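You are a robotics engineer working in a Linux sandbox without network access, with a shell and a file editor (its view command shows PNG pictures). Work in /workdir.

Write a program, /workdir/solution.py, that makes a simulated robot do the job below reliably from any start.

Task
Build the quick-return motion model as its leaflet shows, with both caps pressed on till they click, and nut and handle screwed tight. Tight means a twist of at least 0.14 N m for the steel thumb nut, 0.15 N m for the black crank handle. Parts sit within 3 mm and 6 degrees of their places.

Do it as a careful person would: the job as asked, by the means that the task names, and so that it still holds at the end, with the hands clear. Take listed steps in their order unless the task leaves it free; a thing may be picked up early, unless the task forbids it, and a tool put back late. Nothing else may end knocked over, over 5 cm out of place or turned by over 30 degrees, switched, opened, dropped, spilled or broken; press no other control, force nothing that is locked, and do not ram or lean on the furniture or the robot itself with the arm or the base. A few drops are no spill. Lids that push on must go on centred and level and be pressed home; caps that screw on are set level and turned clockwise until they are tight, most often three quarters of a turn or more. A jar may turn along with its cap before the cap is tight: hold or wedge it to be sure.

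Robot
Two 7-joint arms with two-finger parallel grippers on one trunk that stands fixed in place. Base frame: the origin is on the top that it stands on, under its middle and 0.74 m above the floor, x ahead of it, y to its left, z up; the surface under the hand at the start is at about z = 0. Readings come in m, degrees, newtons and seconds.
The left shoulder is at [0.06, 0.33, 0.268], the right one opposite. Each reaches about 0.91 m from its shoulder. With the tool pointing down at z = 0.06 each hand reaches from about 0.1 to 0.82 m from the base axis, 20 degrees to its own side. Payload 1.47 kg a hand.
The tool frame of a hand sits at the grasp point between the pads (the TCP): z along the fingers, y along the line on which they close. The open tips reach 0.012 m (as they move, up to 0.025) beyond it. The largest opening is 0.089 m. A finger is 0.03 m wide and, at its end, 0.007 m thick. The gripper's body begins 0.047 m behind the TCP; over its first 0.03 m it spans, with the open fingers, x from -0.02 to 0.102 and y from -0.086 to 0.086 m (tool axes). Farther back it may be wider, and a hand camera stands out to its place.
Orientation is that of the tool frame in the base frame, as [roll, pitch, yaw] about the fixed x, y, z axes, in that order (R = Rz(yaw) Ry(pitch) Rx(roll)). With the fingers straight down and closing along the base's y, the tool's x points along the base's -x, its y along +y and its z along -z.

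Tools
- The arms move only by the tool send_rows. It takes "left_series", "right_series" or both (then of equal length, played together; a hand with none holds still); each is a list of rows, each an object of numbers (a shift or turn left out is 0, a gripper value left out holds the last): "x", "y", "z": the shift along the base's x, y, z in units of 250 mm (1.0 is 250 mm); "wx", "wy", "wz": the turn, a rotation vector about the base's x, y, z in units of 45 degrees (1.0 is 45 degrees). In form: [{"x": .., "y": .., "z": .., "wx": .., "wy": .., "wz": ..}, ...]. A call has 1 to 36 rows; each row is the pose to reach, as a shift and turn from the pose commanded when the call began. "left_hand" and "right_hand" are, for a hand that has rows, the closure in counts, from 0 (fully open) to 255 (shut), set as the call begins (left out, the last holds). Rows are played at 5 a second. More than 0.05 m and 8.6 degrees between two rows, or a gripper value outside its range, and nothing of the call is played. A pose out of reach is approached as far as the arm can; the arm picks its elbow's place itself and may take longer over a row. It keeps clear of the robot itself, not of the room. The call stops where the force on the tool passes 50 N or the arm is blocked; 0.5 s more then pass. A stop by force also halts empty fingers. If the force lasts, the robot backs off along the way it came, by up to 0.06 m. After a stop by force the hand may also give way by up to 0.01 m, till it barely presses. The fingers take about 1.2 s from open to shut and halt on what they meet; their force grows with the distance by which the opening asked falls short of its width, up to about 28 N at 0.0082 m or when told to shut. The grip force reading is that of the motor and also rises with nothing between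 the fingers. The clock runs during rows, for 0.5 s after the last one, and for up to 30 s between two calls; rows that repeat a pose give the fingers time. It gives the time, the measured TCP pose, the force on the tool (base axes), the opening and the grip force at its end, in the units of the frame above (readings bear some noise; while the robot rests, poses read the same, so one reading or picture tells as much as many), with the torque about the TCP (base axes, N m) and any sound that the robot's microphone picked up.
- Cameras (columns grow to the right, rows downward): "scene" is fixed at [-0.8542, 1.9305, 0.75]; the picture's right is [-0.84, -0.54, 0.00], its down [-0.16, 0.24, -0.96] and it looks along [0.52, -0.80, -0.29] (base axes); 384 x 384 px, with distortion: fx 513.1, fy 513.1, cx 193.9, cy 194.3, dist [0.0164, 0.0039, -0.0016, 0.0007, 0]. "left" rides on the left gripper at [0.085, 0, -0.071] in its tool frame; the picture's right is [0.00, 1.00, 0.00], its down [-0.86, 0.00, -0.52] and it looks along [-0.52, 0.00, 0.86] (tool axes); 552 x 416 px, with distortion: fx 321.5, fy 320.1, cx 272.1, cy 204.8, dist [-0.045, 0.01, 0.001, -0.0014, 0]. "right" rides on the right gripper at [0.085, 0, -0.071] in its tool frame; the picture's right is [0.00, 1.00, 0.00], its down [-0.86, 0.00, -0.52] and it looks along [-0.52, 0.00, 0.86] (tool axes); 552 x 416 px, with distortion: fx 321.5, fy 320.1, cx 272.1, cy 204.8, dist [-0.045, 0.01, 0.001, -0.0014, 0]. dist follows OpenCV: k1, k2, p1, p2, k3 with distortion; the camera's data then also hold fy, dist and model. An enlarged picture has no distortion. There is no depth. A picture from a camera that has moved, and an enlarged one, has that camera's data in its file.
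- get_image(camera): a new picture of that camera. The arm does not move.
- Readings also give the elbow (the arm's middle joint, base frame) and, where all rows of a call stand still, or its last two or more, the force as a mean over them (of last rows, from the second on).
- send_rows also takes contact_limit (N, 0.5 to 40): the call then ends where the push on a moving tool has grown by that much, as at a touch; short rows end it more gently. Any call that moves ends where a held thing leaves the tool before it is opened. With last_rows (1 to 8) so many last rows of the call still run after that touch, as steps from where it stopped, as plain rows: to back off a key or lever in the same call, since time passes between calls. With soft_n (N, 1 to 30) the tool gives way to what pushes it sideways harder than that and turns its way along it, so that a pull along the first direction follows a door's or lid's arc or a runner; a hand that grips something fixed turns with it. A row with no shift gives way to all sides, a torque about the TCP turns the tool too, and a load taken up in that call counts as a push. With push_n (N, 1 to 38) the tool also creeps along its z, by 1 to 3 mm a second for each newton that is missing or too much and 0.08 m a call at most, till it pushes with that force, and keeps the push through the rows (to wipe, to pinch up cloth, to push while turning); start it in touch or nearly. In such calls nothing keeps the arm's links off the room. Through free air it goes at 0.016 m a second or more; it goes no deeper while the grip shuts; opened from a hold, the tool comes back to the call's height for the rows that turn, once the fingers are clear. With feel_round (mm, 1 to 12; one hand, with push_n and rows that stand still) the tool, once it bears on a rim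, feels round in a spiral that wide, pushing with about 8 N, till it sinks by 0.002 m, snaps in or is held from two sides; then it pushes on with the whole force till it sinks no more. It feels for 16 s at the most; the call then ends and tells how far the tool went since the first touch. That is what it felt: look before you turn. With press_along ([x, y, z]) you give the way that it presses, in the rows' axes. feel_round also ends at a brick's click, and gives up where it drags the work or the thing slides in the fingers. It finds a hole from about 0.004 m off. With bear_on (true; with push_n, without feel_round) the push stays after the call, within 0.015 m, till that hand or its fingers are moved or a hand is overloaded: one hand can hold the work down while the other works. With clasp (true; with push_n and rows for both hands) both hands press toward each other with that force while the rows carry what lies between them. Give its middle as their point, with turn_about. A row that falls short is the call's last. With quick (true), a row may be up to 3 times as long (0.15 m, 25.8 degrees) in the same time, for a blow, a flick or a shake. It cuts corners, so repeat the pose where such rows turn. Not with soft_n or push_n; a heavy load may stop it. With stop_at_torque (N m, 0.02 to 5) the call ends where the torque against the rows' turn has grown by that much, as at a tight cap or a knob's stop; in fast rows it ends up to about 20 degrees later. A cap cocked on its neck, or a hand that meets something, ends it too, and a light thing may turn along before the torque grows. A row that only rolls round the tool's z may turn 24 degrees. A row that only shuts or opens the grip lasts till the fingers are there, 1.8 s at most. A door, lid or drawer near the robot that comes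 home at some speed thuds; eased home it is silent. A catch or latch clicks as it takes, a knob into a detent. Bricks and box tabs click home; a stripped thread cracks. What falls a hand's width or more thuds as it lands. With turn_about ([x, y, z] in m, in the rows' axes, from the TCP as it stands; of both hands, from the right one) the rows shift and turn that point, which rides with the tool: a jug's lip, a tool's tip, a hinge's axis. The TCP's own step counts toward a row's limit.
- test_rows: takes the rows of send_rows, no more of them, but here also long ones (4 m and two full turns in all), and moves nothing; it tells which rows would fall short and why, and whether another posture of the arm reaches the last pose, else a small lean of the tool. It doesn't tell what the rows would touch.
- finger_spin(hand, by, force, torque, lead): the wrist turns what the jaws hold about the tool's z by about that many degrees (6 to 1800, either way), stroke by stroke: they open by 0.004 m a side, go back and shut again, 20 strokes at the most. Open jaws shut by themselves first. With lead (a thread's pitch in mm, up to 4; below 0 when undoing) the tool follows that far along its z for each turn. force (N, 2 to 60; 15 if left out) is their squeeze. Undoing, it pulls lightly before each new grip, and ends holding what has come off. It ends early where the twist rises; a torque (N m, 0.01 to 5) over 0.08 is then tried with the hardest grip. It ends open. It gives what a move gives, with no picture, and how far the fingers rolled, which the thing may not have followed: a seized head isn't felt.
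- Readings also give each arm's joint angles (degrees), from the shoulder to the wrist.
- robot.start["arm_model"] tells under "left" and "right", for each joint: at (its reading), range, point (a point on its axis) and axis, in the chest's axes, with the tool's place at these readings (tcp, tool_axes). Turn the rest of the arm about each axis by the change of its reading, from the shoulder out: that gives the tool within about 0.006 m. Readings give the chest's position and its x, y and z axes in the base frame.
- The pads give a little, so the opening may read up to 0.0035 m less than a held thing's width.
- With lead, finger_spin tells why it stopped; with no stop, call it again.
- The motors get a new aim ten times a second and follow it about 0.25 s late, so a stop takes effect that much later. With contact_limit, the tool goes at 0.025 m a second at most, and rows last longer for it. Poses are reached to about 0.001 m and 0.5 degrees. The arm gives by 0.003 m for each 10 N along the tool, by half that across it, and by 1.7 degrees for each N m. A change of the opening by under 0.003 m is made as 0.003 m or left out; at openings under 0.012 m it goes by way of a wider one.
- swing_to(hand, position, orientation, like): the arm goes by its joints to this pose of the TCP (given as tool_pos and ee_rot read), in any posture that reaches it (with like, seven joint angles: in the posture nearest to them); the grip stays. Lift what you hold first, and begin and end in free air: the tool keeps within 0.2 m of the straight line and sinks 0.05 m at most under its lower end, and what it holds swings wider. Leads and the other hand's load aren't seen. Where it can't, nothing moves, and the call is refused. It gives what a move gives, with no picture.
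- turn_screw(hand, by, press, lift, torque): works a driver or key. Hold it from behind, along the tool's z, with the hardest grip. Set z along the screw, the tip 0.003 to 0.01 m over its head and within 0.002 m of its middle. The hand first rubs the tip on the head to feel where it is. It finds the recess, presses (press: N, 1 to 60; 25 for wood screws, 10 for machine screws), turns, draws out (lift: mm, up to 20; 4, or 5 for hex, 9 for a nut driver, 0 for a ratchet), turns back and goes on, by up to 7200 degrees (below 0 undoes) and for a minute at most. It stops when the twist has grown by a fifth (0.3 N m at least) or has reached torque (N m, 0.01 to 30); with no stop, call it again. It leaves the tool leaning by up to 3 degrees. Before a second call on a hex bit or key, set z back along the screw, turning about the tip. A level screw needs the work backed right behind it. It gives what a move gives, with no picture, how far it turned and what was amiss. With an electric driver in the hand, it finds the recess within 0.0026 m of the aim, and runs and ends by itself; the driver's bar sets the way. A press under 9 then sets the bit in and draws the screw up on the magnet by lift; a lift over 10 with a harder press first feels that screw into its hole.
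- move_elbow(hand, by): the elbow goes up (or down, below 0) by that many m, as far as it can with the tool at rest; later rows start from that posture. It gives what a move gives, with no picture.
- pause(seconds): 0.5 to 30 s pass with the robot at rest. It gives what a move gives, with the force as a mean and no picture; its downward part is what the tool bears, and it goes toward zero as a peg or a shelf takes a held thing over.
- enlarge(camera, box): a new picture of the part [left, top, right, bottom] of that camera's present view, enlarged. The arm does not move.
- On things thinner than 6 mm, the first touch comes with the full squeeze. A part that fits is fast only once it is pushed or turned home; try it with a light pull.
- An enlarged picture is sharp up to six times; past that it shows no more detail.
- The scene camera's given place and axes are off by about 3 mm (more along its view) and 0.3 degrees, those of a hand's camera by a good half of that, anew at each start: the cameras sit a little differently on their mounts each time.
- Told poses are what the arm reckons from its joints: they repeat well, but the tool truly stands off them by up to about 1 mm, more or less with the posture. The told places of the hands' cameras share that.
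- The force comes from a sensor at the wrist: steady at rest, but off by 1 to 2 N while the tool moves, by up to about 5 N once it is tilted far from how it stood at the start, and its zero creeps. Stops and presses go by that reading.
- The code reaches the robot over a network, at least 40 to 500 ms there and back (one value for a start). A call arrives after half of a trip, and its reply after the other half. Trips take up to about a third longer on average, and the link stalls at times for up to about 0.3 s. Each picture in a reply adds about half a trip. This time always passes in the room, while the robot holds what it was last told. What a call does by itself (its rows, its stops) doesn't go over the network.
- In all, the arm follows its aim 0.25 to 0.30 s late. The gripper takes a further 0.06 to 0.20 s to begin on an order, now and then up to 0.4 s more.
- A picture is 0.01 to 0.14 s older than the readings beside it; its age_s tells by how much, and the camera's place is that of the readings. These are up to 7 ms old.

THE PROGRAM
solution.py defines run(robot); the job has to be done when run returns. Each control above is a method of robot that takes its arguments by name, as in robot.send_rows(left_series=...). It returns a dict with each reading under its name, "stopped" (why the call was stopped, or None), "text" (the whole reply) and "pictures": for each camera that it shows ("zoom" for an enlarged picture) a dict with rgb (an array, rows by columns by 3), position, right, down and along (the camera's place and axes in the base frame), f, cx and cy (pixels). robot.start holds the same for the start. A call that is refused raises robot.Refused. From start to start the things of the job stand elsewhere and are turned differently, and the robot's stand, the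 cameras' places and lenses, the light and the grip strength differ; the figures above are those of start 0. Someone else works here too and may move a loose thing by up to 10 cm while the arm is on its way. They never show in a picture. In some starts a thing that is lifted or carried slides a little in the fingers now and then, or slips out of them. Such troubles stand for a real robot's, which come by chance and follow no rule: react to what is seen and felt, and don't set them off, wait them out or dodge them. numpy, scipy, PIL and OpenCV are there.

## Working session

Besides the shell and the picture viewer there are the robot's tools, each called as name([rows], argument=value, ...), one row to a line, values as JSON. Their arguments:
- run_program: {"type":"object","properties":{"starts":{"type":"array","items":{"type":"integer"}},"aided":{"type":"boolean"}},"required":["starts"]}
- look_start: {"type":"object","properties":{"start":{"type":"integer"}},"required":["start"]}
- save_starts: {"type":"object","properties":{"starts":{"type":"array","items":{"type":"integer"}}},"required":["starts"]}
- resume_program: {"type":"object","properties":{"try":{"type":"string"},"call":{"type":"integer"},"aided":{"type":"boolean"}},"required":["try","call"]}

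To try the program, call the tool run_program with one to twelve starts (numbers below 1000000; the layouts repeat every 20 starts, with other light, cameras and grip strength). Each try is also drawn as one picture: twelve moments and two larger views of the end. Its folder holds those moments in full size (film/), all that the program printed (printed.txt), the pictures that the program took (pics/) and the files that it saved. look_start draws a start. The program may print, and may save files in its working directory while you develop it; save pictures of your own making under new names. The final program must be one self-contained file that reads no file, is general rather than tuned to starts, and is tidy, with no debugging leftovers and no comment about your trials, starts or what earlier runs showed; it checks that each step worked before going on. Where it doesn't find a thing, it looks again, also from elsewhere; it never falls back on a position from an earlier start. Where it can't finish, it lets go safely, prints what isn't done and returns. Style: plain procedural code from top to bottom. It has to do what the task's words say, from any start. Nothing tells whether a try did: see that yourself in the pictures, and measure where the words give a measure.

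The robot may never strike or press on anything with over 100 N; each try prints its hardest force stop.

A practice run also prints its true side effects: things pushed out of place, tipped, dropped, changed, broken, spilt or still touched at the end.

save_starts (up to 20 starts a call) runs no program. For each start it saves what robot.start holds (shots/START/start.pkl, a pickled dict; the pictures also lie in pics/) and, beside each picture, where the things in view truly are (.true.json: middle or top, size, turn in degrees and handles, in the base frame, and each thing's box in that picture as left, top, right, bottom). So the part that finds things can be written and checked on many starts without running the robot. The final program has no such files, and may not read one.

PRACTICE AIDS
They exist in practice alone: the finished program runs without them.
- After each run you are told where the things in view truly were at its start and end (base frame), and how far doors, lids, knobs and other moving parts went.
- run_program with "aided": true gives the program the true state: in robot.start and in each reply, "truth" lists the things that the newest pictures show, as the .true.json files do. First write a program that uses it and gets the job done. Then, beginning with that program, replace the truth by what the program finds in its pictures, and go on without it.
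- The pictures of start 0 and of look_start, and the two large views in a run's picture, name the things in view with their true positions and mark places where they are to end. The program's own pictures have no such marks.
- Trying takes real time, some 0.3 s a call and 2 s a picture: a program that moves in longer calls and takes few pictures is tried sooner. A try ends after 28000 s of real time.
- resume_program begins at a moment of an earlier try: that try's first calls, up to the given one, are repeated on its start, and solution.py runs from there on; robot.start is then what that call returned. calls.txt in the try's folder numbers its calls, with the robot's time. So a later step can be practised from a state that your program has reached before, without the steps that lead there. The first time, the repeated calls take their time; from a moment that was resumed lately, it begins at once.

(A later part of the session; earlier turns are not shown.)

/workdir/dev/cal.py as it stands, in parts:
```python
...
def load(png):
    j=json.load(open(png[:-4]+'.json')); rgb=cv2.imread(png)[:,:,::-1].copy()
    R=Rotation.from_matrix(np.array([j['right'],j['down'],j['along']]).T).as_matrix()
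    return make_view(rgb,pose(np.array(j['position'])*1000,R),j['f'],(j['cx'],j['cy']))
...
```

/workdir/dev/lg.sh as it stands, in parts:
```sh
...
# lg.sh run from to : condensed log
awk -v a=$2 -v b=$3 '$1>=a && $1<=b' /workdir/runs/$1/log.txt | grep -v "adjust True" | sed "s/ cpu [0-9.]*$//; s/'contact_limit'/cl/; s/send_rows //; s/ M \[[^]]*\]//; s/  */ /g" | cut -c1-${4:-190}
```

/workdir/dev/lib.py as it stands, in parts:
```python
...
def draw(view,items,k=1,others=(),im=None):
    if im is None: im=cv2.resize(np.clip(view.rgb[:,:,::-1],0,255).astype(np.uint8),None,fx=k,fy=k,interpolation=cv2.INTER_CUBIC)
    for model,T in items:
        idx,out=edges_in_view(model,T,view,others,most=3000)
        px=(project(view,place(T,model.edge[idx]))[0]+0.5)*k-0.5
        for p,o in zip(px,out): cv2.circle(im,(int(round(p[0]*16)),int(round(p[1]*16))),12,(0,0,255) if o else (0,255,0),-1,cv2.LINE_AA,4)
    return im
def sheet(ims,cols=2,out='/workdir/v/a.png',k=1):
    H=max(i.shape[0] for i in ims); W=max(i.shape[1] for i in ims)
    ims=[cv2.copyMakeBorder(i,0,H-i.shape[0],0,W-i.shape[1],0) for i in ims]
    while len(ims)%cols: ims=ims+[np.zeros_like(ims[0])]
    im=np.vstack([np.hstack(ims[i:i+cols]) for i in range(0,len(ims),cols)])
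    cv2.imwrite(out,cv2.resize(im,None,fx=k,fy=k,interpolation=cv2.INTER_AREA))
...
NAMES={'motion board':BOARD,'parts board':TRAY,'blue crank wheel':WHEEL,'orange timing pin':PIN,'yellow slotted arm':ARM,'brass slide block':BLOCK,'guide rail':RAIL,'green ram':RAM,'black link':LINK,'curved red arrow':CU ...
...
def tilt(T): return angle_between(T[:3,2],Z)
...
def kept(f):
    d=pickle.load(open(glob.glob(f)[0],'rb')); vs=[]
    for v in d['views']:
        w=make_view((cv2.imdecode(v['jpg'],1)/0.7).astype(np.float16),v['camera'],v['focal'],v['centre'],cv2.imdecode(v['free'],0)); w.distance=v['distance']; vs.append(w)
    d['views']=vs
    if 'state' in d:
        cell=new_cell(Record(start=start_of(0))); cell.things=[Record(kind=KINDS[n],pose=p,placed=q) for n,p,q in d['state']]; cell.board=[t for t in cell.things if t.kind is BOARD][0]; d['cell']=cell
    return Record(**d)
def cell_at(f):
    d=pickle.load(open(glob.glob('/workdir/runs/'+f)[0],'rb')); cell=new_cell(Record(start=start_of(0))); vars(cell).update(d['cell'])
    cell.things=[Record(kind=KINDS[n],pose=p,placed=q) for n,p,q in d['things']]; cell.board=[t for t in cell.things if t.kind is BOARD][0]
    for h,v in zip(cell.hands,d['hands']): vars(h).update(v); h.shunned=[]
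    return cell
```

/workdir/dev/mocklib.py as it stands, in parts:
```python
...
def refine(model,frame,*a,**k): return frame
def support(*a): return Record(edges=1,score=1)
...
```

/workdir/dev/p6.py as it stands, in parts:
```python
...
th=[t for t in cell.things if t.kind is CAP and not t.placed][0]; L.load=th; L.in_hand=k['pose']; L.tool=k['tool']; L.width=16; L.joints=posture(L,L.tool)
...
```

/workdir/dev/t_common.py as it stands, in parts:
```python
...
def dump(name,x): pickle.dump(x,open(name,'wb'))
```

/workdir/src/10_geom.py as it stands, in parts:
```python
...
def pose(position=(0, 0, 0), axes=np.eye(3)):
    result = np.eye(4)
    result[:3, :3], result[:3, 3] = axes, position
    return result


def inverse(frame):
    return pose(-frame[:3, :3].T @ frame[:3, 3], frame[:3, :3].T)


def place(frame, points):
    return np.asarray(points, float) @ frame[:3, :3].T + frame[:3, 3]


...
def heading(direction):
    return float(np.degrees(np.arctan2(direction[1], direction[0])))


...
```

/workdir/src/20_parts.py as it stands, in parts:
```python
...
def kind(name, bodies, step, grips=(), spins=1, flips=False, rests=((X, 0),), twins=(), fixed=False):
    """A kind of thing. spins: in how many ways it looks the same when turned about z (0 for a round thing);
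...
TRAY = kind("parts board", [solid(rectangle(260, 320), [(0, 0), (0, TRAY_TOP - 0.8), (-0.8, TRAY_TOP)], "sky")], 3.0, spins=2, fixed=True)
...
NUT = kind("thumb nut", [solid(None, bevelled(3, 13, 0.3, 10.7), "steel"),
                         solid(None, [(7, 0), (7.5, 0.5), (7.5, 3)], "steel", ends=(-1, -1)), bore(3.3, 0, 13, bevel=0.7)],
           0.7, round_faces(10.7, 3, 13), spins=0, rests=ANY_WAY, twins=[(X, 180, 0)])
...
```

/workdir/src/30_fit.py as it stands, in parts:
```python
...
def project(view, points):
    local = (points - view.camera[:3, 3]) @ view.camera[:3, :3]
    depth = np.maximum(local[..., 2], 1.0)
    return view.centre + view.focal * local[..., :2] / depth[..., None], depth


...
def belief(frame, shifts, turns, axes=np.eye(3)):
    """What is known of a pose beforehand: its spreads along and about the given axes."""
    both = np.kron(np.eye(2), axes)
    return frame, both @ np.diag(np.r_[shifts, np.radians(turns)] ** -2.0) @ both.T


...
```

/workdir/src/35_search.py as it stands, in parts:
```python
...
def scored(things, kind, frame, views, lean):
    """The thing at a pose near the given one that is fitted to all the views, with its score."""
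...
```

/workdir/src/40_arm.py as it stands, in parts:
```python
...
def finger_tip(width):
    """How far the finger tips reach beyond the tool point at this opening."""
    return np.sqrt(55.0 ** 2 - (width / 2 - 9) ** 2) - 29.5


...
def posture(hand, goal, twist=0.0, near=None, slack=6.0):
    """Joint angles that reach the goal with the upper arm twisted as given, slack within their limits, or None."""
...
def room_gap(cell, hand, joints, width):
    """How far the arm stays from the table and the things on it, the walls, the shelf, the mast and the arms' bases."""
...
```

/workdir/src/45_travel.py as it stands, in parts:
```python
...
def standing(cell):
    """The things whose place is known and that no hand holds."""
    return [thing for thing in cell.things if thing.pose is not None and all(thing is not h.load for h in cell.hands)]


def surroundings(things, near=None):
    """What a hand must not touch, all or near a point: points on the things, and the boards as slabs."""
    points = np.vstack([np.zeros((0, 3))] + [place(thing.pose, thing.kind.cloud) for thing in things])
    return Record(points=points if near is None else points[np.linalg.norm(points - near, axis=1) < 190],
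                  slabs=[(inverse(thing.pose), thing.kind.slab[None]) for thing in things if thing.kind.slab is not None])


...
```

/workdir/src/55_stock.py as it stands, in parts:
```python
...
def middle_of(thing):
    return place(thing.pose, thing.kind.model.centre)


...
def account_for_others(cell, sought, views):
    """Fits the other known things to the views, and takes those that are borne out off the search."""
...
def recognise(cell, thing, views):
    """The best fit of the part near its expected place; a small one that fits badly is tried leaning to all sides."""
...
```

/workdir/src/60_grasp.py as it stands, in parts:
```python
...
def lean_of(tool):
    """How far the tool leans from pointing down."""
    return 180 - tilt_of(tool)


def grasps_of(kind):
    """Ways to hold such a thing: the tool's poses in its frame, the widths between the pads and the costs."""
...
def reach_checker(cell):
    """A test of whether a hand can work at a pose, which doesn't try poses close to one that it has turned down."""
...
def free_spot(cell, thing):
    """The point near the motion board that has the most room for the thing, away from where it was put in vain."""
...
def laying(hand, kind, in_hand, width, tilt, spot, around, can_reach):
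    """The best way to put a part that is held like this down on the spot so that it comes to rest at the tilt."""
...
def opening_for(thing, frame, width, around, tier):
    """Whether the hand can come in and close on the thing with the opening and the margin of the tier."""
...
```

```bash
cd /workdir && cat > dev/q3.py <<'EOF'
exec(open('/workdir/dev/lib.py').read())
cell=cell_at('036_start63/c0531.pkl'); d=kept('/workdir/runs/036_start63/k0535_insp*'); k=NUT; th=[t for t in cell.things if t.kind is k][0]; th.pose=d.pose
print('leaflet local',place(inverse(cell.leaflet),middle_of(th)),cell.leaflet_reach,[(t.pose[:3,3],heading(t.pose[:3,0])) for t in cell.things if t.kind is TRAY])
others=[o for o in standing(cell) if o is not th]; around=surroundings(others,middle_of(th)); F,W,C=grasps_of(k); T=th.pose@F
num=np.flatnonzero((T[:,2,2]<-0.35)&(np.abs(T[:,2,1])<0.72)); ok=[i for i in num if opening_for(th,F[i],W[i],around,2)]
print(len(F),len(num),len(ok)); cr=reach_checker(cell); spot=free_spot(cell,th); at=surroundings(others,spot); print(spot)
ok2=[i for i in ok if cr(cell.hands[0],T[i],W[i]+7)]; print(len(ok2))
for i in sorted(ok,key=lambda i:lean_of(T[i]))[:14]:
    q=posture(cell.hands[0],T[i]); print('lean %.0f yaw %.0f pitch %.0f'%(lean_of(T[i]),heading(T[i][:3,0]),lean_of(F[i])),place(T[i],(0,0,finger_tip(W[i]))),i in ok2,None if q is None else round(room_gap(cell,cell.hands[0],q,W[i]+7)),laying(cell.hands[0],k,inverse(F[i]),W[i],0,spot,at,cr) is not None)
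import shutil; im=cv2.imread(glob.glob('/workdir/runs/036_start63/s0535_insp*')[0]); im2=cv2.imread(sorted(glob.glob('/workdir/runs/036_start63/s05[45]*_insp*'))[0]); sheet([im,im2],1)
EOF
python3 dev/q3.py; awk '$1>=543 && $1<=600' runs/036_start63/log.txt | grep -v " \. " | cut -c1-140
```

```text
leaflet local [ -7.75 246.62   9.76] 222.0 [(array([ 331.07, -266.3 ,   -0.31]), 77.47052622302512), (array([355.24, 375.55,  -0.07]), 90.00065026296397)]
5040 1846 16
[ 350.   -197.73    8.  ]
0
lean 12 yaw 173 pitch 30 [524.13 306.84  10.4 ] False None True
lean 12 yaw 173 pitch 30 [523.94 306.79   9.42] False None True
lean 12 yaw 173 pitch 30 [523.74 306.73   8.44] False None True
lean 12 yaw -7 pitch 30 [524.13 306.84  10.4 ] False 2 True
lean 12 yaw -7 pitch 30 [523.94 306.79   9.42] False 2 True
lean 12 yaw -7 pitch 30 [523.74 306.73   8.44] False 2 True
lean 12 yaw -174 pitch 30 [524.13 306.91  10.4 ] False -4 True
lean 12 yaw -174 pitch 30 [523.94 306.98   9.42] False -4 True
lean 12 yaw 6 pitch 30 [524.13 306.91  10.4 ] False -4 True
lean 12 yaw 6 pitch 30 [523.94 306.98   9.42] False -4 True
lean 26 yaw 172 pitch 15 [524.01 306.86  10.44] False None True
lean 26 yaw 172 pitch 15 [523.57 306.84   9.55] False None True
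lean 26 yaw -8 pitch 15 [524.01 306.86  10.44] False -21 True
lean 26 yaw -8 pitch 15 [523.57 306.84   9.55] False -21 True
 543  987  SHOVE True
 547  993  inspect thumb nut True [550.8 318.4   6.5] s0.60 err [-1.2 -0.6 -0.5] tilt 0/0 cpu 2.7
 547  993  plan left cost 2.21 open +18 pitch 15 lean 15 yaw -76 at [ 0.2 -0.6  5.6] cpu 1.7
 552 1006   adjust True res [-0.81, 0.33, 0.54] 0.22
 554 1010   advance left 0.4 F [-0.5  0.4  0.2] off [-0.21, 0.63]
 555 1012  grip True w 21.6/21.4
 558 1016   load e0.66 d [-0.22, 0.02, -0.79] [0.  0.2 0. ] err [-0.4 -0.7  0.7] tilt 0/0 cpu 0.2
 562 1027   advance left 0.9 F [-0.5  0.   0.4] off [-0.23, -0.0]
 566 1033  put_down True [ 341.2 -182.1   89.5] lean 15
 567 1036    REFUSED swing_to it found no way there; nothing moved
 568 1038    REFUSED swing_to it found no way there; nothing moved
 568 1038   TRAVEL FAILED right [ 400.9 -447.7  390.2] -> [ 303.1 -193.4  129. ] lean 21 yaw -5
 572 1044  inspect thumb nut True [ 349.9 -197.4   14.2] s0.66 err [-0.1 -0.4 -0.8] tilt 0/0 cpu 1.7
 572 1044  plan right cost 0.27 open +18 pitch 0 lean 0 yaw 29 at [0. 0. 2.] cpu 0.1
 576 1051   adjust True res [0.02, 1.25, -0.01] 0.23
 578 1056   advance left -0.1 F [ 0.1 -0.1 -0.6] off [-0.39, 0.95]
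 579 1058  grip True w 21.6/21.4
 582 1063   load e0.70 d [0.12, 0.01, 0.08] [-0.   0.1 -0. ] err [-0.6 -0.8  0.3] tilt 0/0 cpu 0.2
 586 1069   seat True board e0.65 d[0.7 0.2 0.2] cpu 0.1
 588 1072   load e0.68 d [0.0, 0.0, -0.01] [ 0. -0. -0.] err [ 0.   0.  -0.9] tilt 0/0 cpu 0.2
 589 1074   adjust True res [0.02, -0.01, 0.79] 0.20
 590 1077   advance left 8.1 F [-0.1  0.  -1.3] off [-0.28, -0.11]
 590 1077   slide_on True short 0 height 6.1 goal z 72.3 err [ 0.3  0.3 -5.6] tilt 0/0
 591 1142       ['stops so far: 1, the hardest at 74 N', 'fingers rolled: 1100.0', 'strokes: 7']
 592 1205       ['stops so far: 1, the hardest at 74 N', 'fingers rolled: 900.0', 'strokes: 6']
 593 1229       ['stops so far: 1, the hardest at 74 N', 'fingers rolled: 133.0', 'strokes: 3', 'stopped: the twist at the wrist rose to the
 593 1229   screw_on True sank 4.9
 600 1237   true_pose e0.59 d [ 0.1  0.5 -0.2] [-0.2  0.   0.1] err [0.3 0.8 0.1] tilt 0/0 arm [0]
 600 1237  seated True e0.18 d [ 0.1  0.4 -0. ] truth vs seat err [0.3 0.3 0.4] tilt 0/0
 600 1237 STEP double arrow 0
```

View /workdir/v/a.png

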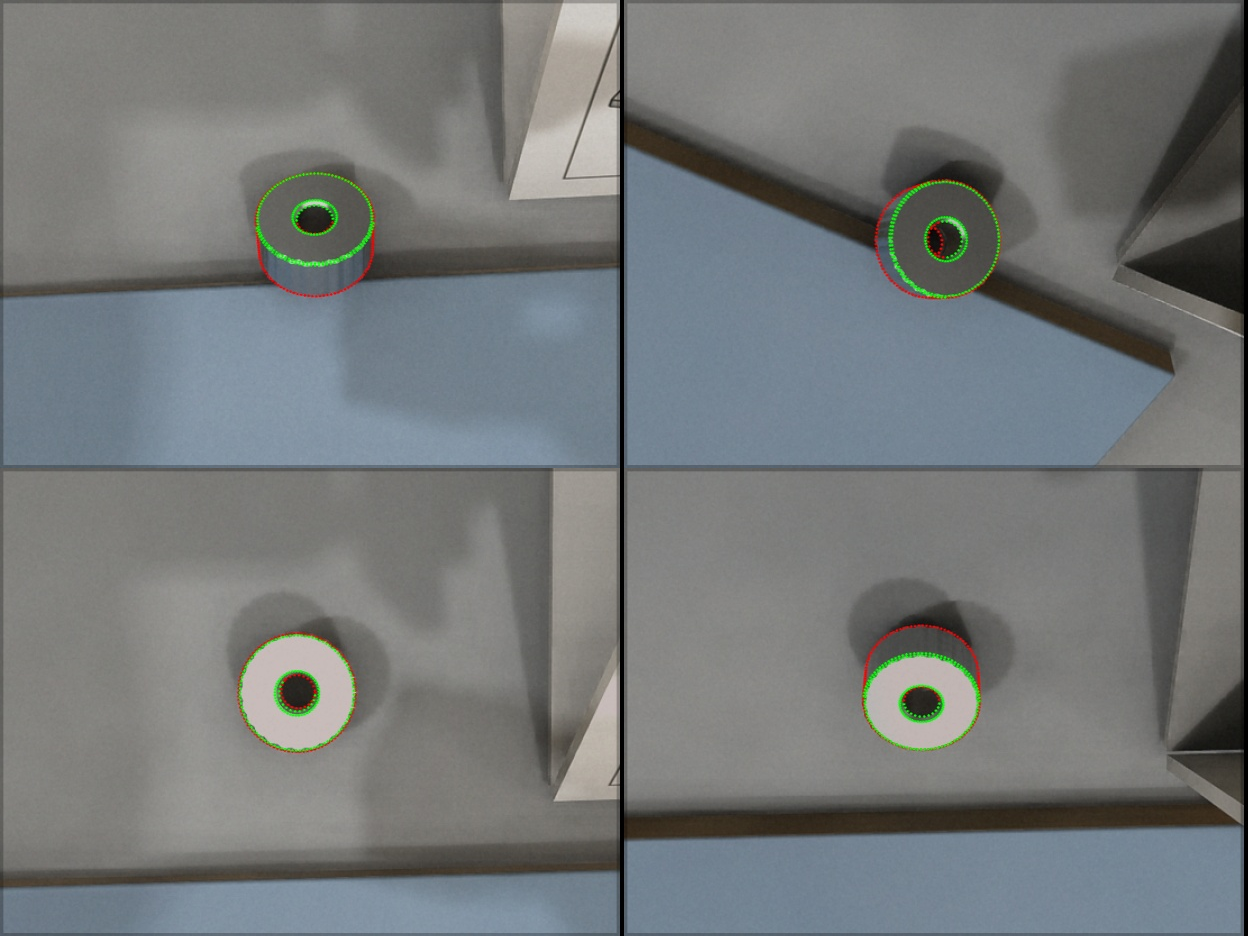

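```bash
cd /workdir && grep "inspect thumb\|stock" runs/036_start53/log.txt | cut -c1-125; f(){ awk -v a=$2 -v b=$3 '$1>=a && $1<=b' runs/$1/log.txt | sed "s/ cpu [0-9.]*$//; s/  */ /g" | grep -v "adjust True\|load e" | cut -c1-${4:-150}; }; echo; f 036_start48 150 214 170; echo; f 036_start51 168 240 130 | grep -v "advance\|REFUSED"
```

```text
  83  118  inspect thumb nut False [303.9 133.5  20.6] s0.04 err [-221.1 -171.5   11.6] tilt 90/19 cpu 5.1
  87  127  inspect thumb nut False [527.8 303.1   6.5] s0.19 err [ 2.8 -1.9 -2.5] tilt 0/19 cpu 5.2
  92  139  inspect thumb nut False [188.  292.9  13.5] s0.04 err [-337.   -12.1    4.5] tilt 77/19 cpu 5.5
  96  152  inspect thumb nut False [284.2 133.5  18.4] s0.03 err [-240.8 -171.5    9.4] tilt 90/19 cpu 4.9
 108  168  inspect thumb nut False [ 528.9 -281.    10.9] s0.06 err [   3.9 -586.     1.9] tilt 88/19 cpu 5.1
 117  187  inspect thumb nut False [ 624.2 -275.4   19.7] s0.00 err [  99.2 -580.4   10.7] tilt 90/19 cpu 5.0
 121  196  inspect thumb nut False [251.1  20.7  61.8] s0.04 err [-273.9 -284.3   52.8] tilt 66/19 cpu 5.8
 125  208  inspect thumb nut False [227.3  60.2  20.9] s0.12 err [-297.7 -244.8   11.9] tilt 90/19 cpu 5.3
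 158  239  inspect thumb nut False [629.2 183.   10.4] s0.03 err [ 104.2 -122.     1.4] tilt 90/19 cpu 3.2
 162  247  inspect thumb nut True [525.2 304.5   7.8] s0.36 err [ 0.2 -0.5 -1.2] tilt 19/19 cpu 3.0
 162  247 stock True cpu 176 board [316.3 -43.5   0.6] -86.9 leaf [530.  -41.5] [array([-0.5,  1.3, -0.2]), array([-3.1,  1.3
 600  942  inspect thumb nut True [525.  303.5   7.5] s0.38 err [-0.  -1.5 -1.5] tilt 20/19 cpu 5.7

 153 196 seat True board e0.61 d[-0.8 -1.2 0.3] wheel e0.67 d[-0.2 -0.4 0.6]
 158 206 advance left 1.0 F [0. 0.6 1.5] off [1.01, -0.23]
 158 206 slide_on True short 2 height -1.0 goal z 59.6 err [-0.4 0.9 -1.9] tilt 0/0
 169 213 true_pose e0.44 d [ 1.1 -2.1 -1.6] [ 0.9 -1.1 1.4] err [-0.3 1.8 -1.5] tilt 2/8 arm [8]
 169 213 seated False e0.37 d [ 1.1 -2.1 -1.6] truth vs seat err [-1.4 3.9 0.1] tilt 0/8
 180 222 inspect slotted arm True [286.9 -91.5 47.2] s0.58 err [-0.1 0.5 0.2] tilt 8/8
 180 222 plan right cost 1.30 open +18 pitch 0 lean 8 yaw 16 at [100. 0. -0.5]
 187 237 advance left 0.8 F [ 0.2 -0.4 -0.2] off [0.1, -0.33]
 188 239 grip True w 34.8/35.0
 198 246 seat True board e0.69 d[1.2 0.5 1. ] wheel e0.63 d[ 0.6 -0.2 0.5]
 203 254 . send_rows {'contact_limit': 5} | row 19 (right hand): TOUCH {} at [289. -86.8 69.6] F [-0.6, -0.9, -0.7] M [0.1, -0.03, -0.01] w 34.8 rot [-180.0, -0.1, 14.1] 
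 203 254 advance left 9.6 F [-0.6 -0.9 -0.7] off [0.18, 0.8]
 204 257 . send_rows {'push_n': 10} | {} at [289. -86.7 62. ] F [-3.5, -3.5, 8.3] M [0.02, 0.06, -0.04] w 34.8 rot [-180.0, -0.2, 14.0] 
 204 257 slide_on True short 0 height 0.0 goal z 62.0 err [-0.6 -1.2 0.2] tilt 0/0
 214 265 true_pose e0.62 d [ 0.1 0.9 -0.2] [-0.1 -0.2 -0.3] err [ 0.6 -0.2 0. ] tilt 0/0 arm [0]
 214 265 seated True e0.61 d [ 0.2 0.9 -0. ] truth vs seat err [ 0.4 -1.2 0.2] tilt 0/0
 214 265 STEP slide block 0

 168 253 true_pose e0.60 d [-0.4 0.1 -0.3] [ 0.3 -0. 0.1] err [ 0.2 -0.1 -0.6] tilt 0/0 arm [0]
 168 253 seated True e0.52 d [-0.5 -0.1 0. ] truth vs seat err [ 0.6 -0.2 -0.3] tilt 0/0
 168 253 STEP slide block 0
 172 262 inspect slide block True [500.2 252.3 10.7] s0.60 err [0.2 0.3 0.7] tilt 90/90
 172 262 plan left cost 5.61 open +18 pitch 90 lean 0 yaw -178 at [-0. -1.5 14. ]
 179 280 grip True w 19.9/20.0
 183 287 TRAVEL FAILED left [490.1 252.1 143.7] -> [357.8 241.9 80.5] lean 65 yaw 46
 190 302 put_down True [361. 251.7 95.2] lean 0
 194 307 inspect slide block True [370.9 254. 18.9] s0.57 err [ 0.9 -1. 0.9] tilt 90/90
 194 307 plan left cost 4.53 open +18 pitch 75 lean 15 yaw 16 at [-0. -4.7 13. ]
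 201 325 grip True w 19.9/20.0
 205 332 TRAVEL FAILED left [384.7 259. 140.8] -> [358.2 266. 79.5] lean 60 yaw -44
 212 347 put_down True [350.6 272.8 90.1] lean 15
 216 355 inspect slide block True [370.1 253.9 18.9] s0.62 err [ 0.1 -0.1 0.9] tilt 90/90
 216 355 plan left cost 4.58 open +18 pitch 60 lean 30 yaw -44 at [-0. -0.4 4.8]
 223 373 grip True w 19.9/20.0
 233 393 put_down True [ 434.3 -162. 72.9] lean 35
 238 401 inspect slide block True [ 459.9 -194.9 6.3] s0.58 err [0.9 0.1 1.3] tilt 0/180
 238 401 plan right cost 2.97 open +18 pitch 0 lean 0 yaw -53 at [0. 0. 4.5]
```

```bash
cd /workdir && cat > dev/n5.py <<'EOF'
exec(open('/workdir/dev/lib.py').read())
ims=[]
d0=kept('/workdir/runs/036_start53/k0600_insp*')
for f in ('k0087','k0162','k0600'):
    d=kept('/workdir/runs/036_start53/%s_insp*'%f); cell=d.cell; th=cell.things[d.index]; vs=d.views; kind=NUT
    account_for_others(cell,th,vs); b=recognise(cell,th,vs); t=scored(standing(cell),kind,d0.pose,vs,20); c=middle_of(t)
    print(f,'prior',middle_of(th),'rec %.2f'%b.fit.score,middle_of(b),'| true',t.fit,c,'%.0f'%tilt(t.pose),[round(float(support(kind.model,t.pose,[v]).edges),2) for v in vs])
    def crop(v,im,k): 
        p=(project(v,c)[0]*k).astype(int); return im[max(p[1]-150,0):p[1]+150,max(p[0]-150,0):p[0]+150]
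    ims+=[crop(v,draw(v,it,2),2) for it in ([],[(kind.model,t.pose)]) for v in vs]
sheet(ims,4)
EOF
python3 dev/n5.py; sed -n 1,149p src/30_fit.py
```

```text
k0087 prior [527.77 303.07   6.54] rec 0.33 [525.05 303.7    7.56] | true Record(edges=np.float64(0.3367333609320573), colour=np.float64(0.9182057180414066), seen=np.float64(1.0), evidence=np.float64(13.960031376951365), score=np.float64(0.3131620256668133)) [525.15 304.18   7.46] 19 [0.19, 0.49]
k0162 prior [525.99 303.31   7.16] rec 0.34 [525.22 304.51   7.83] | true Record(edges=np.float64(0.3614243032475988), colour=np.float64(0.8986635995180196), seen=np.float64(1.0), evidence=np.float64(20.18647285982807), score=np.float64(0.3361246020202669)) [525.22 304.52   7.77] 19 [0.35, 0.37]
k0600 prior [525.31 304.96   6.48] rec 0.35 [524.97 303.52   7.47] | true Record(edges=np.float64(0.3629230710365129), colour=np.float64(0.906464124111183), seen=np.float64(1.0), evidence=np.float64(19.933465697701358), score=np.float64(0.33751845606395703)) [525.18 304.21   7.6 ] 19 [0.22, 0.51]


# ---------------------------------------------------------------- fitting shapes to pictures

TO_OPPONENT = np.array([[0.3, 0.45, 0.25], [0.8, -0.8, 0.0], [0.4, 0.4, -0.8]], np.float32)
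MOST_WEIGHT = 20.0  # errors along an edge go together, so a picture counts as no more than this many measurements


def make_view(rgb, camera, focal, centre, free=None):
    """A pinhole picture. camera is its pose (right, down, along); free marks the pixels that show the scene."""
    return Record(rgb=rgb, camera=camera, focal=focal, centre=np.array(centre, float), windows={}, likeness={},
                  free=np.ones(rgb.shape[:2], np.uint8) if free is None else free, covers=[], coarse=None)


def project(view, points):
    local = (points - view.camera[:3, 3]) @ view.camera[:3, :3]
    depth = np.maximum(local[..., 2], 1.0)
    return view.centre + view.focal * local[..., :2] / depth[..., None], depth


def sample(image, pixels):
    grid = pixels.astype(np.float32)
    if grid.ndim == 2:
        return sample(image, grid[:, None])[:, 0]
    return cv2.remap(image, grid, None, cv2.INTER_LINEAR, borderMode=cv2.BORDER_CONSTANT, borderValue=0)


def slopes(rgb, level):
    """Gradients of brightness and two colour differences, and the brightness, on a picture halved level times."""
    image = rgb.astype(np.float32) @ TO_OPPONENT.T
    for _ in range(level):
        image = cv2.pyrDown(image)
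    image = cv2.GaussianBlur(image, (0, 0), 0.8 if level == 0 else 0.5)
    return cv2.Scharr(image, -1, 1, 0) / 32, cv2.Scharr(image, -1, 0, 1) / 32, cv2.GaussianBlur(image[..., 0], (0, 0), 2.0)


def slopes_at(view, level, grid):
    """The slopes at a grid of pixels. They are worked out for a window round it, which is kept for the next call."""
    size = np.array(view.rgb.shape[1::-1]) >> level
    low, high = np.clip(grid.min((0, 1)) - 8, 0, size - 2), np.clip(grid.max((0, 1)) + 8, 2, size)
    window = view.windows.get(level)
    if window is None or (low < window.low).any() or (high > window.high).any():
        low, high = np.clip([low - 24, high + 24], 0, size).astype(int)
        (left, top), (right, bottom) = low << level, high << level
        window = view.windows[level] = Record(low=low, high=high, maps=slopes(view.rgb[top:bottom, left:right], level))
    return [sample(image, grid - window.low) for image in window.maps]


def hidden(model, points, eye):
    """Which points of the model's own frame lie behind the model as seen from the eye."""
    sight = unit(eye - points)
    limits = (model.bounds[:, None] - points) / np.where(np.abs(sight) < 1e-6, 1e-6, sight)
    enter, leave = np.maximum(limits.min(0).max(1), 0.4), limits.max(0).min(1)
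    found = enter < leave
    reach = enter[found, None] + (leave - enter)[found, None] * np.linspace(0.03, 0.98, 20) ** 1.5
    found[found] = inside(model.bodies, points[found, None] + sight[found, None] * reach[..., None], -0.1).any(1)
    return found


def visible(model, frame, view, points, others):
    """Which points of the model's frame show in the view, past the model itself and the other things."""
    world = place(frame, points)
    pixels = project(view, world)[0]
    shown = sample(view.free, pixels) > 0 if len(points) else np.zeros(0, bool)
    for cover, where in [(model, frame), *view.covers, *others]:
        back = inverse(where)
        shown[shown] = ~hidden(cover, place(back, world[shown]), place(back, view.camera[:3, 3]))
    return shown


def edges_in_view(model, frame, view, others=(), most=500):
    """The numbers of the edge points that show, and which of them are on the outline."""
    sight = place(inverse(frame), view.camera[:3, 3]) - model.edge
    a, b = (sight * model.face_a).sum(1) > 0, (sight * model.face_b).sum(1) > 0
    end_on = np.abs((unit(sight) * model.tangent).sum(1)) > 0.97
    index = np.flatnonzero(((a != b) | (a & model.crease)) & ~end_on)
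    index = index[sample(view.free, project(view, place(frame, model.edge[index]))[0]) > 0] if len(index) else index
    index = index[::1 + len(index) // (2 * most)]
    lifted = model.edge[index] + 0.15 * unit(model.face_a[index] + model.face_b[index])
    index = index[visible(model, frame, view, lifted, others)]
    return index, (a != b)[index]


def match_edges(model, frame, view, index, reach):
    """Looks across each edge point for the picture's nearest clear edge, up to about reach mm away."""
    points = place(frame, model.edge[index])
    pixels, depth = project(view, points)
    run = project(view, points + 0.1 * model.tangent[index] @ frame[:3, :3].T)[0] - pixels
    along = unit(run)
    across = along @ [[0, -1], [1, 0]]
    scale = view.focal / np.median(depth)
    level = int(np.clip(np.log2(max(reach * scale / 4, 1)), 0, 3))
    span = max(reach * scale / 2 ** level, 2.0)
    offsets = np.arange(-np.ceil(span) - 1, np.ceil(span) + 1.1, 1.0)
    grid = pixels[:, None] / 2 ** level + offsets[:, None] * across[:, None]
    gx, gy, bright = slopes_at(view, level, grid)
    normal, tangent = across.astype(np.float32)[:, None, None], along.astype(np.float32)[:, None, None]
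    crossing = np.linalg.norm(gx * normal[..., 0] + gy * normal[..., 1], axis=2)
    running = np.linalg.norm(gx * tangent[..., 0] + gy * tangent[..., 1], axis=2)
    floor = 1.2 + 0.012 * bright[:, [len(offsets) // 2]]
    clear = np.maximum(crossing - 1.5 * running - 0.3 * floor, 0)
    clear = clear / (clear + floor)
    peak = (crossing[:, 1:-1] >= crossing[:, :-2]) & (crossing[:, 1:-1] > crossing[:, 2:])
    merit = peak * clear[:, 1:-1] * np.exp(-0.5 * (offsets[1:-1] / (0.7 * span)) ** 2)
    rows, best = np.arange(len(index)), merit.argmax(1) + 1
    left, mid, right = crossing[rows, best - 1], crossing[rows, best], crossing[rows, best + 1]
    fine = np.clip(0.5 * (left - right) / np.minimum(left - 2 * mid + right, -1e-6), -0.5, 0.5)
    sight = (pixels - view.centre) / view.focal
    direction = np.c_[across, -(across * sight).sum(1)] @ view.camera[:3, :3].T
    return Record(points=points, pixels=pixels, direction=direction, clear=clear[rows, best] * (merit.max(1) > 0),
                  miss=(offsets[best] + fine) * 2 ** level * depth / view.focal, scale=scale,
                  length=model.length[index] * np.linalg.norm(run, axis=1) * depth / view.focal * 10)


def belief(frame, shifts, turns, axes=np.eye(3)):
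    """What is known of a pose beforehand: its spreads along and about the given axes."""
    both = np.kron(np.eye(2), axes)
    return frame, both @ np.diag(np.r_[shifts, np.radians(turns)] ** -2.0) @ both.T


def refine(model, frame, views, reaches, others=(), prior=None):
    """Moves the pose till the model's edges lie on the pictures' edges, looking less far at each round."""
    for reach in reaches:
        shown = [(view, *edges_in_view(model, frame, view, others)) for view in views]
        for _ in range(3):
            centre = place(frame, model.centre)
            rows, misses, weights = [np.zeros((0, 6))], [[]], [[]]
            for view, index, outline in shown:
                if len(index) > 5:
                    m = match_edges(model, frame, view, index, reach)
                    rows.append(np.c_[m.direction, np.cross(m.points - centre, m.direction)])
                    misses.append(m.miss)
                    weight = m.clear * np.minimum(m.length, 1.0) * np.where(outline, 1.0, 0.6)
                    weights.append(weight * min(1.0, MOST_WEIGHT / (weight.sum() + 1e-6)))
            rows, misses, weights = np.vstack(rows), np.concatenate(misses), np.concatenate(weights)
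            stiffness, pull = np.diag([0.005] * 3 + [0.005 * model.radius ** 2] * 3), np.zeros(6)
            if prior is not None:
                held = prior[1] * (0.1 + 0.25 * reach) ** 2
                stiffness = stiffness + held
                pull = held @ np.r_[place(prior[0], model.centre) - centre,
                                    Rotation.from_matrix(prior[0][:3, :3] @ frame[:3, :3].T).as_rotvec()]
            step = np.zeros(6)
            for softness in (0.6, 0.35, 0.25):
                robust = weights / (1 + ((misses - rows @ step) / (softness * reach)) ** 2) ** 2
                step = np.linalg.solve(rows.T * robust @ rows + stiffness, rows.T * robust @ misses + pull)
            frame = shifted(turned_about(frame, centre, Rotation.from_rotvec(step[3:]).as_matrix()), step[:3])
            if np.linalg.norm(step[:3]) + model.radius * np.linalg.norm(step[3:]) < 0.08 * reach:
                break
    return frame
```

View /workdir/v/a.png

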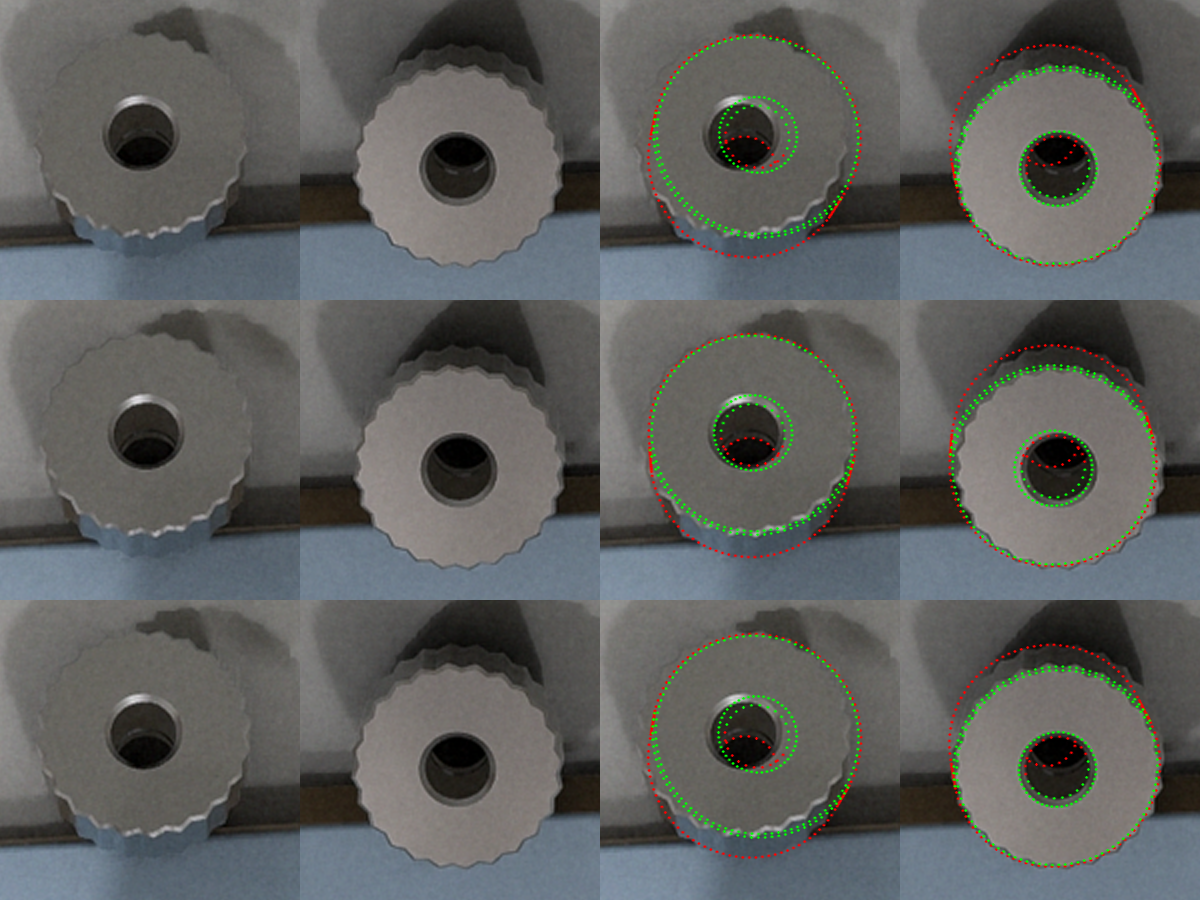

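```bash
cd /workdir && cat > dev/n6.py <<'EOF'
exec(open('/workdir/dev/lib.py').read())
fs=sorted(f for r in ('028','029','035','036') for f in glob.glob('/workdir/runs/%s_*/k*_insp_*.pkl'%r))
fs=[f for f in fs if any(n in f for n in ('nut','cap','link','rail','handle'))][int(sys.argv[1])::2]; out=[]
for f in fs:
    try: d=kept(f)
    except Exception as e: continue
    cell=d.cell; th=cell.things[d.index]; vs=d.views; kind=th.kind
    if th.pose is None or not vs: continue
    account_for_others(cell,th,vs); b=recognise(cell,th,vs); c=middle_of(b)
    tr=[np.linalg.norm(np.array(t['centre'])*1000-c) for t in d.truth if NAMES.get(t['name']) is kind]
    row=[f[14:],kind.name,min(tr+[99]),float(b.fit.score),float(b.fit.edges)]
    for sp in (0.7,1.5):
        fits=[support(kind.model,refine(kind.model,b.pose,[v],(1.5,0.7,0.4),prior=belief(b.pose,(sp,sp,0.3),(0.3,0.3,0.3))),[v]) for v in vs]
        row.append([float(x.edges) for x in fits])
    out.append(row)
pickle.dump(out,open('/tmp/n6_%s.pkl'%sys.argv[1],'wb'))
EOF
(timeout 560 python3 dev/n6.py 0 & timeout 560 python3 dev/n6.py 1; wait); python3 - <<'EOF'
import pickle,numpy as np
R=pickle.load(open('/tmp/n6_0.pkl','rb'))+pickle.load(open('/tmp/n6_1.pkl','rb')); print(len(R))
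for name,fn in (('joint',lambda r:r[3]),('0.7',lambda r:r[3]/max(r[4],1e-3)*np.mean(r[5])),('1.5',lambda r:r[3]/max(r[4],1e-3)*np.mean(r[6]))):
    print(name)
    for k in sorted({r[1] for r in R}):
        T=sorted(round(fn(r),2) for r in R if r[1]==k and r[2]<4); J=sorted((round(fn(r),2) for r in R if r[1]==k and r[2]>=4),reverse=True)
        print('  ',k,len(T),[float(x) for x in T[:7]],'junk',len(J),[float(x) for x in J[:7]])
EOF
```

```text
245
joint
   crank handle 20 [0.43, 0.52, 0.53, 0.54, 0.55, 0.55, 0.57] junk 1 [0.13]
   guide rail 47 [0.46, 0.47, 0.48, 0.51, 0.51, 0.51, 0.52] junk 3 [0.3, 0.21, 0.06]
   link 23 [0.39, 0.39, 0.39, 0.48, 0.48, 0.49, 0.5] junk 2 [0.61, 0.3]
   push cap 59 [0.43, 0.45, 0.47, 0.48, 0.48, 0.49, 0.49] junk 2 [0.66, 0.47]
   thumb nut 32 [0.33, 0.34, 0.35, 0.42, 0.47, 0.48, 0.49] junk 56 [0.27, 0.26, 0.26, 0.26, 0.24, 0.24, 0.24]
0.7
   crank handle 20 [0.48, 0.52, 0.55, 0.56, 0.56, 0.64, 0.67] junk 1 [0.13]
   guide rail 47 [0.47, 0.49, 0.51, 0.52, 0.52, 0.52, 0.53] junk 3 [0.3, 0.22, 0.05]
   link 23 [0.41, 0.43, 0.44, 0.49, 0.5, 0.51, 0.53] junk 2 [0.61, 0.31]
   push cap 59 [0.48, 0.49, 0.53, 0.54, 0.54, 0.56, 0.57] junk 2 [0.66, 0.57]
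   thumb nut 32 [0.42, 0.43, 0.44, 0.45, 0.47, 0.48, 0.49] junk 56 [0.27, 0.27, 0.26, 0.26, 0.26, 0.24, 0.24]
1.5
   crank handle 20 [0.48, 0.52, 0.55, 0.56, 0.56, 0.64, 0.67] junk 1 [0.13]
   guide rail 47 [0.47, 0.49, 0.52, 0.53, 0.54, 0.54, 0.54] junk 3 [0.31, 0.22, 0.05]
   link 23 [0.41, 0.44, 0.44, 0.49, 0.5, 0.51, 0.53] junk 2 [0.61, 0.31]
   push cap 59 [0.47, 0.49, 0.53, 0.54, 0.54, 0.56, 0.57] junk 2 [0.66, 0.57]
   thumb nut 32 [0.43, 0.44, 0.45, 0.46, 0.47, 0.48, 0.49] junk 56 [0.28, 0.27, 0.27, 0.26, 0.26, 0.25, 0.24]
```

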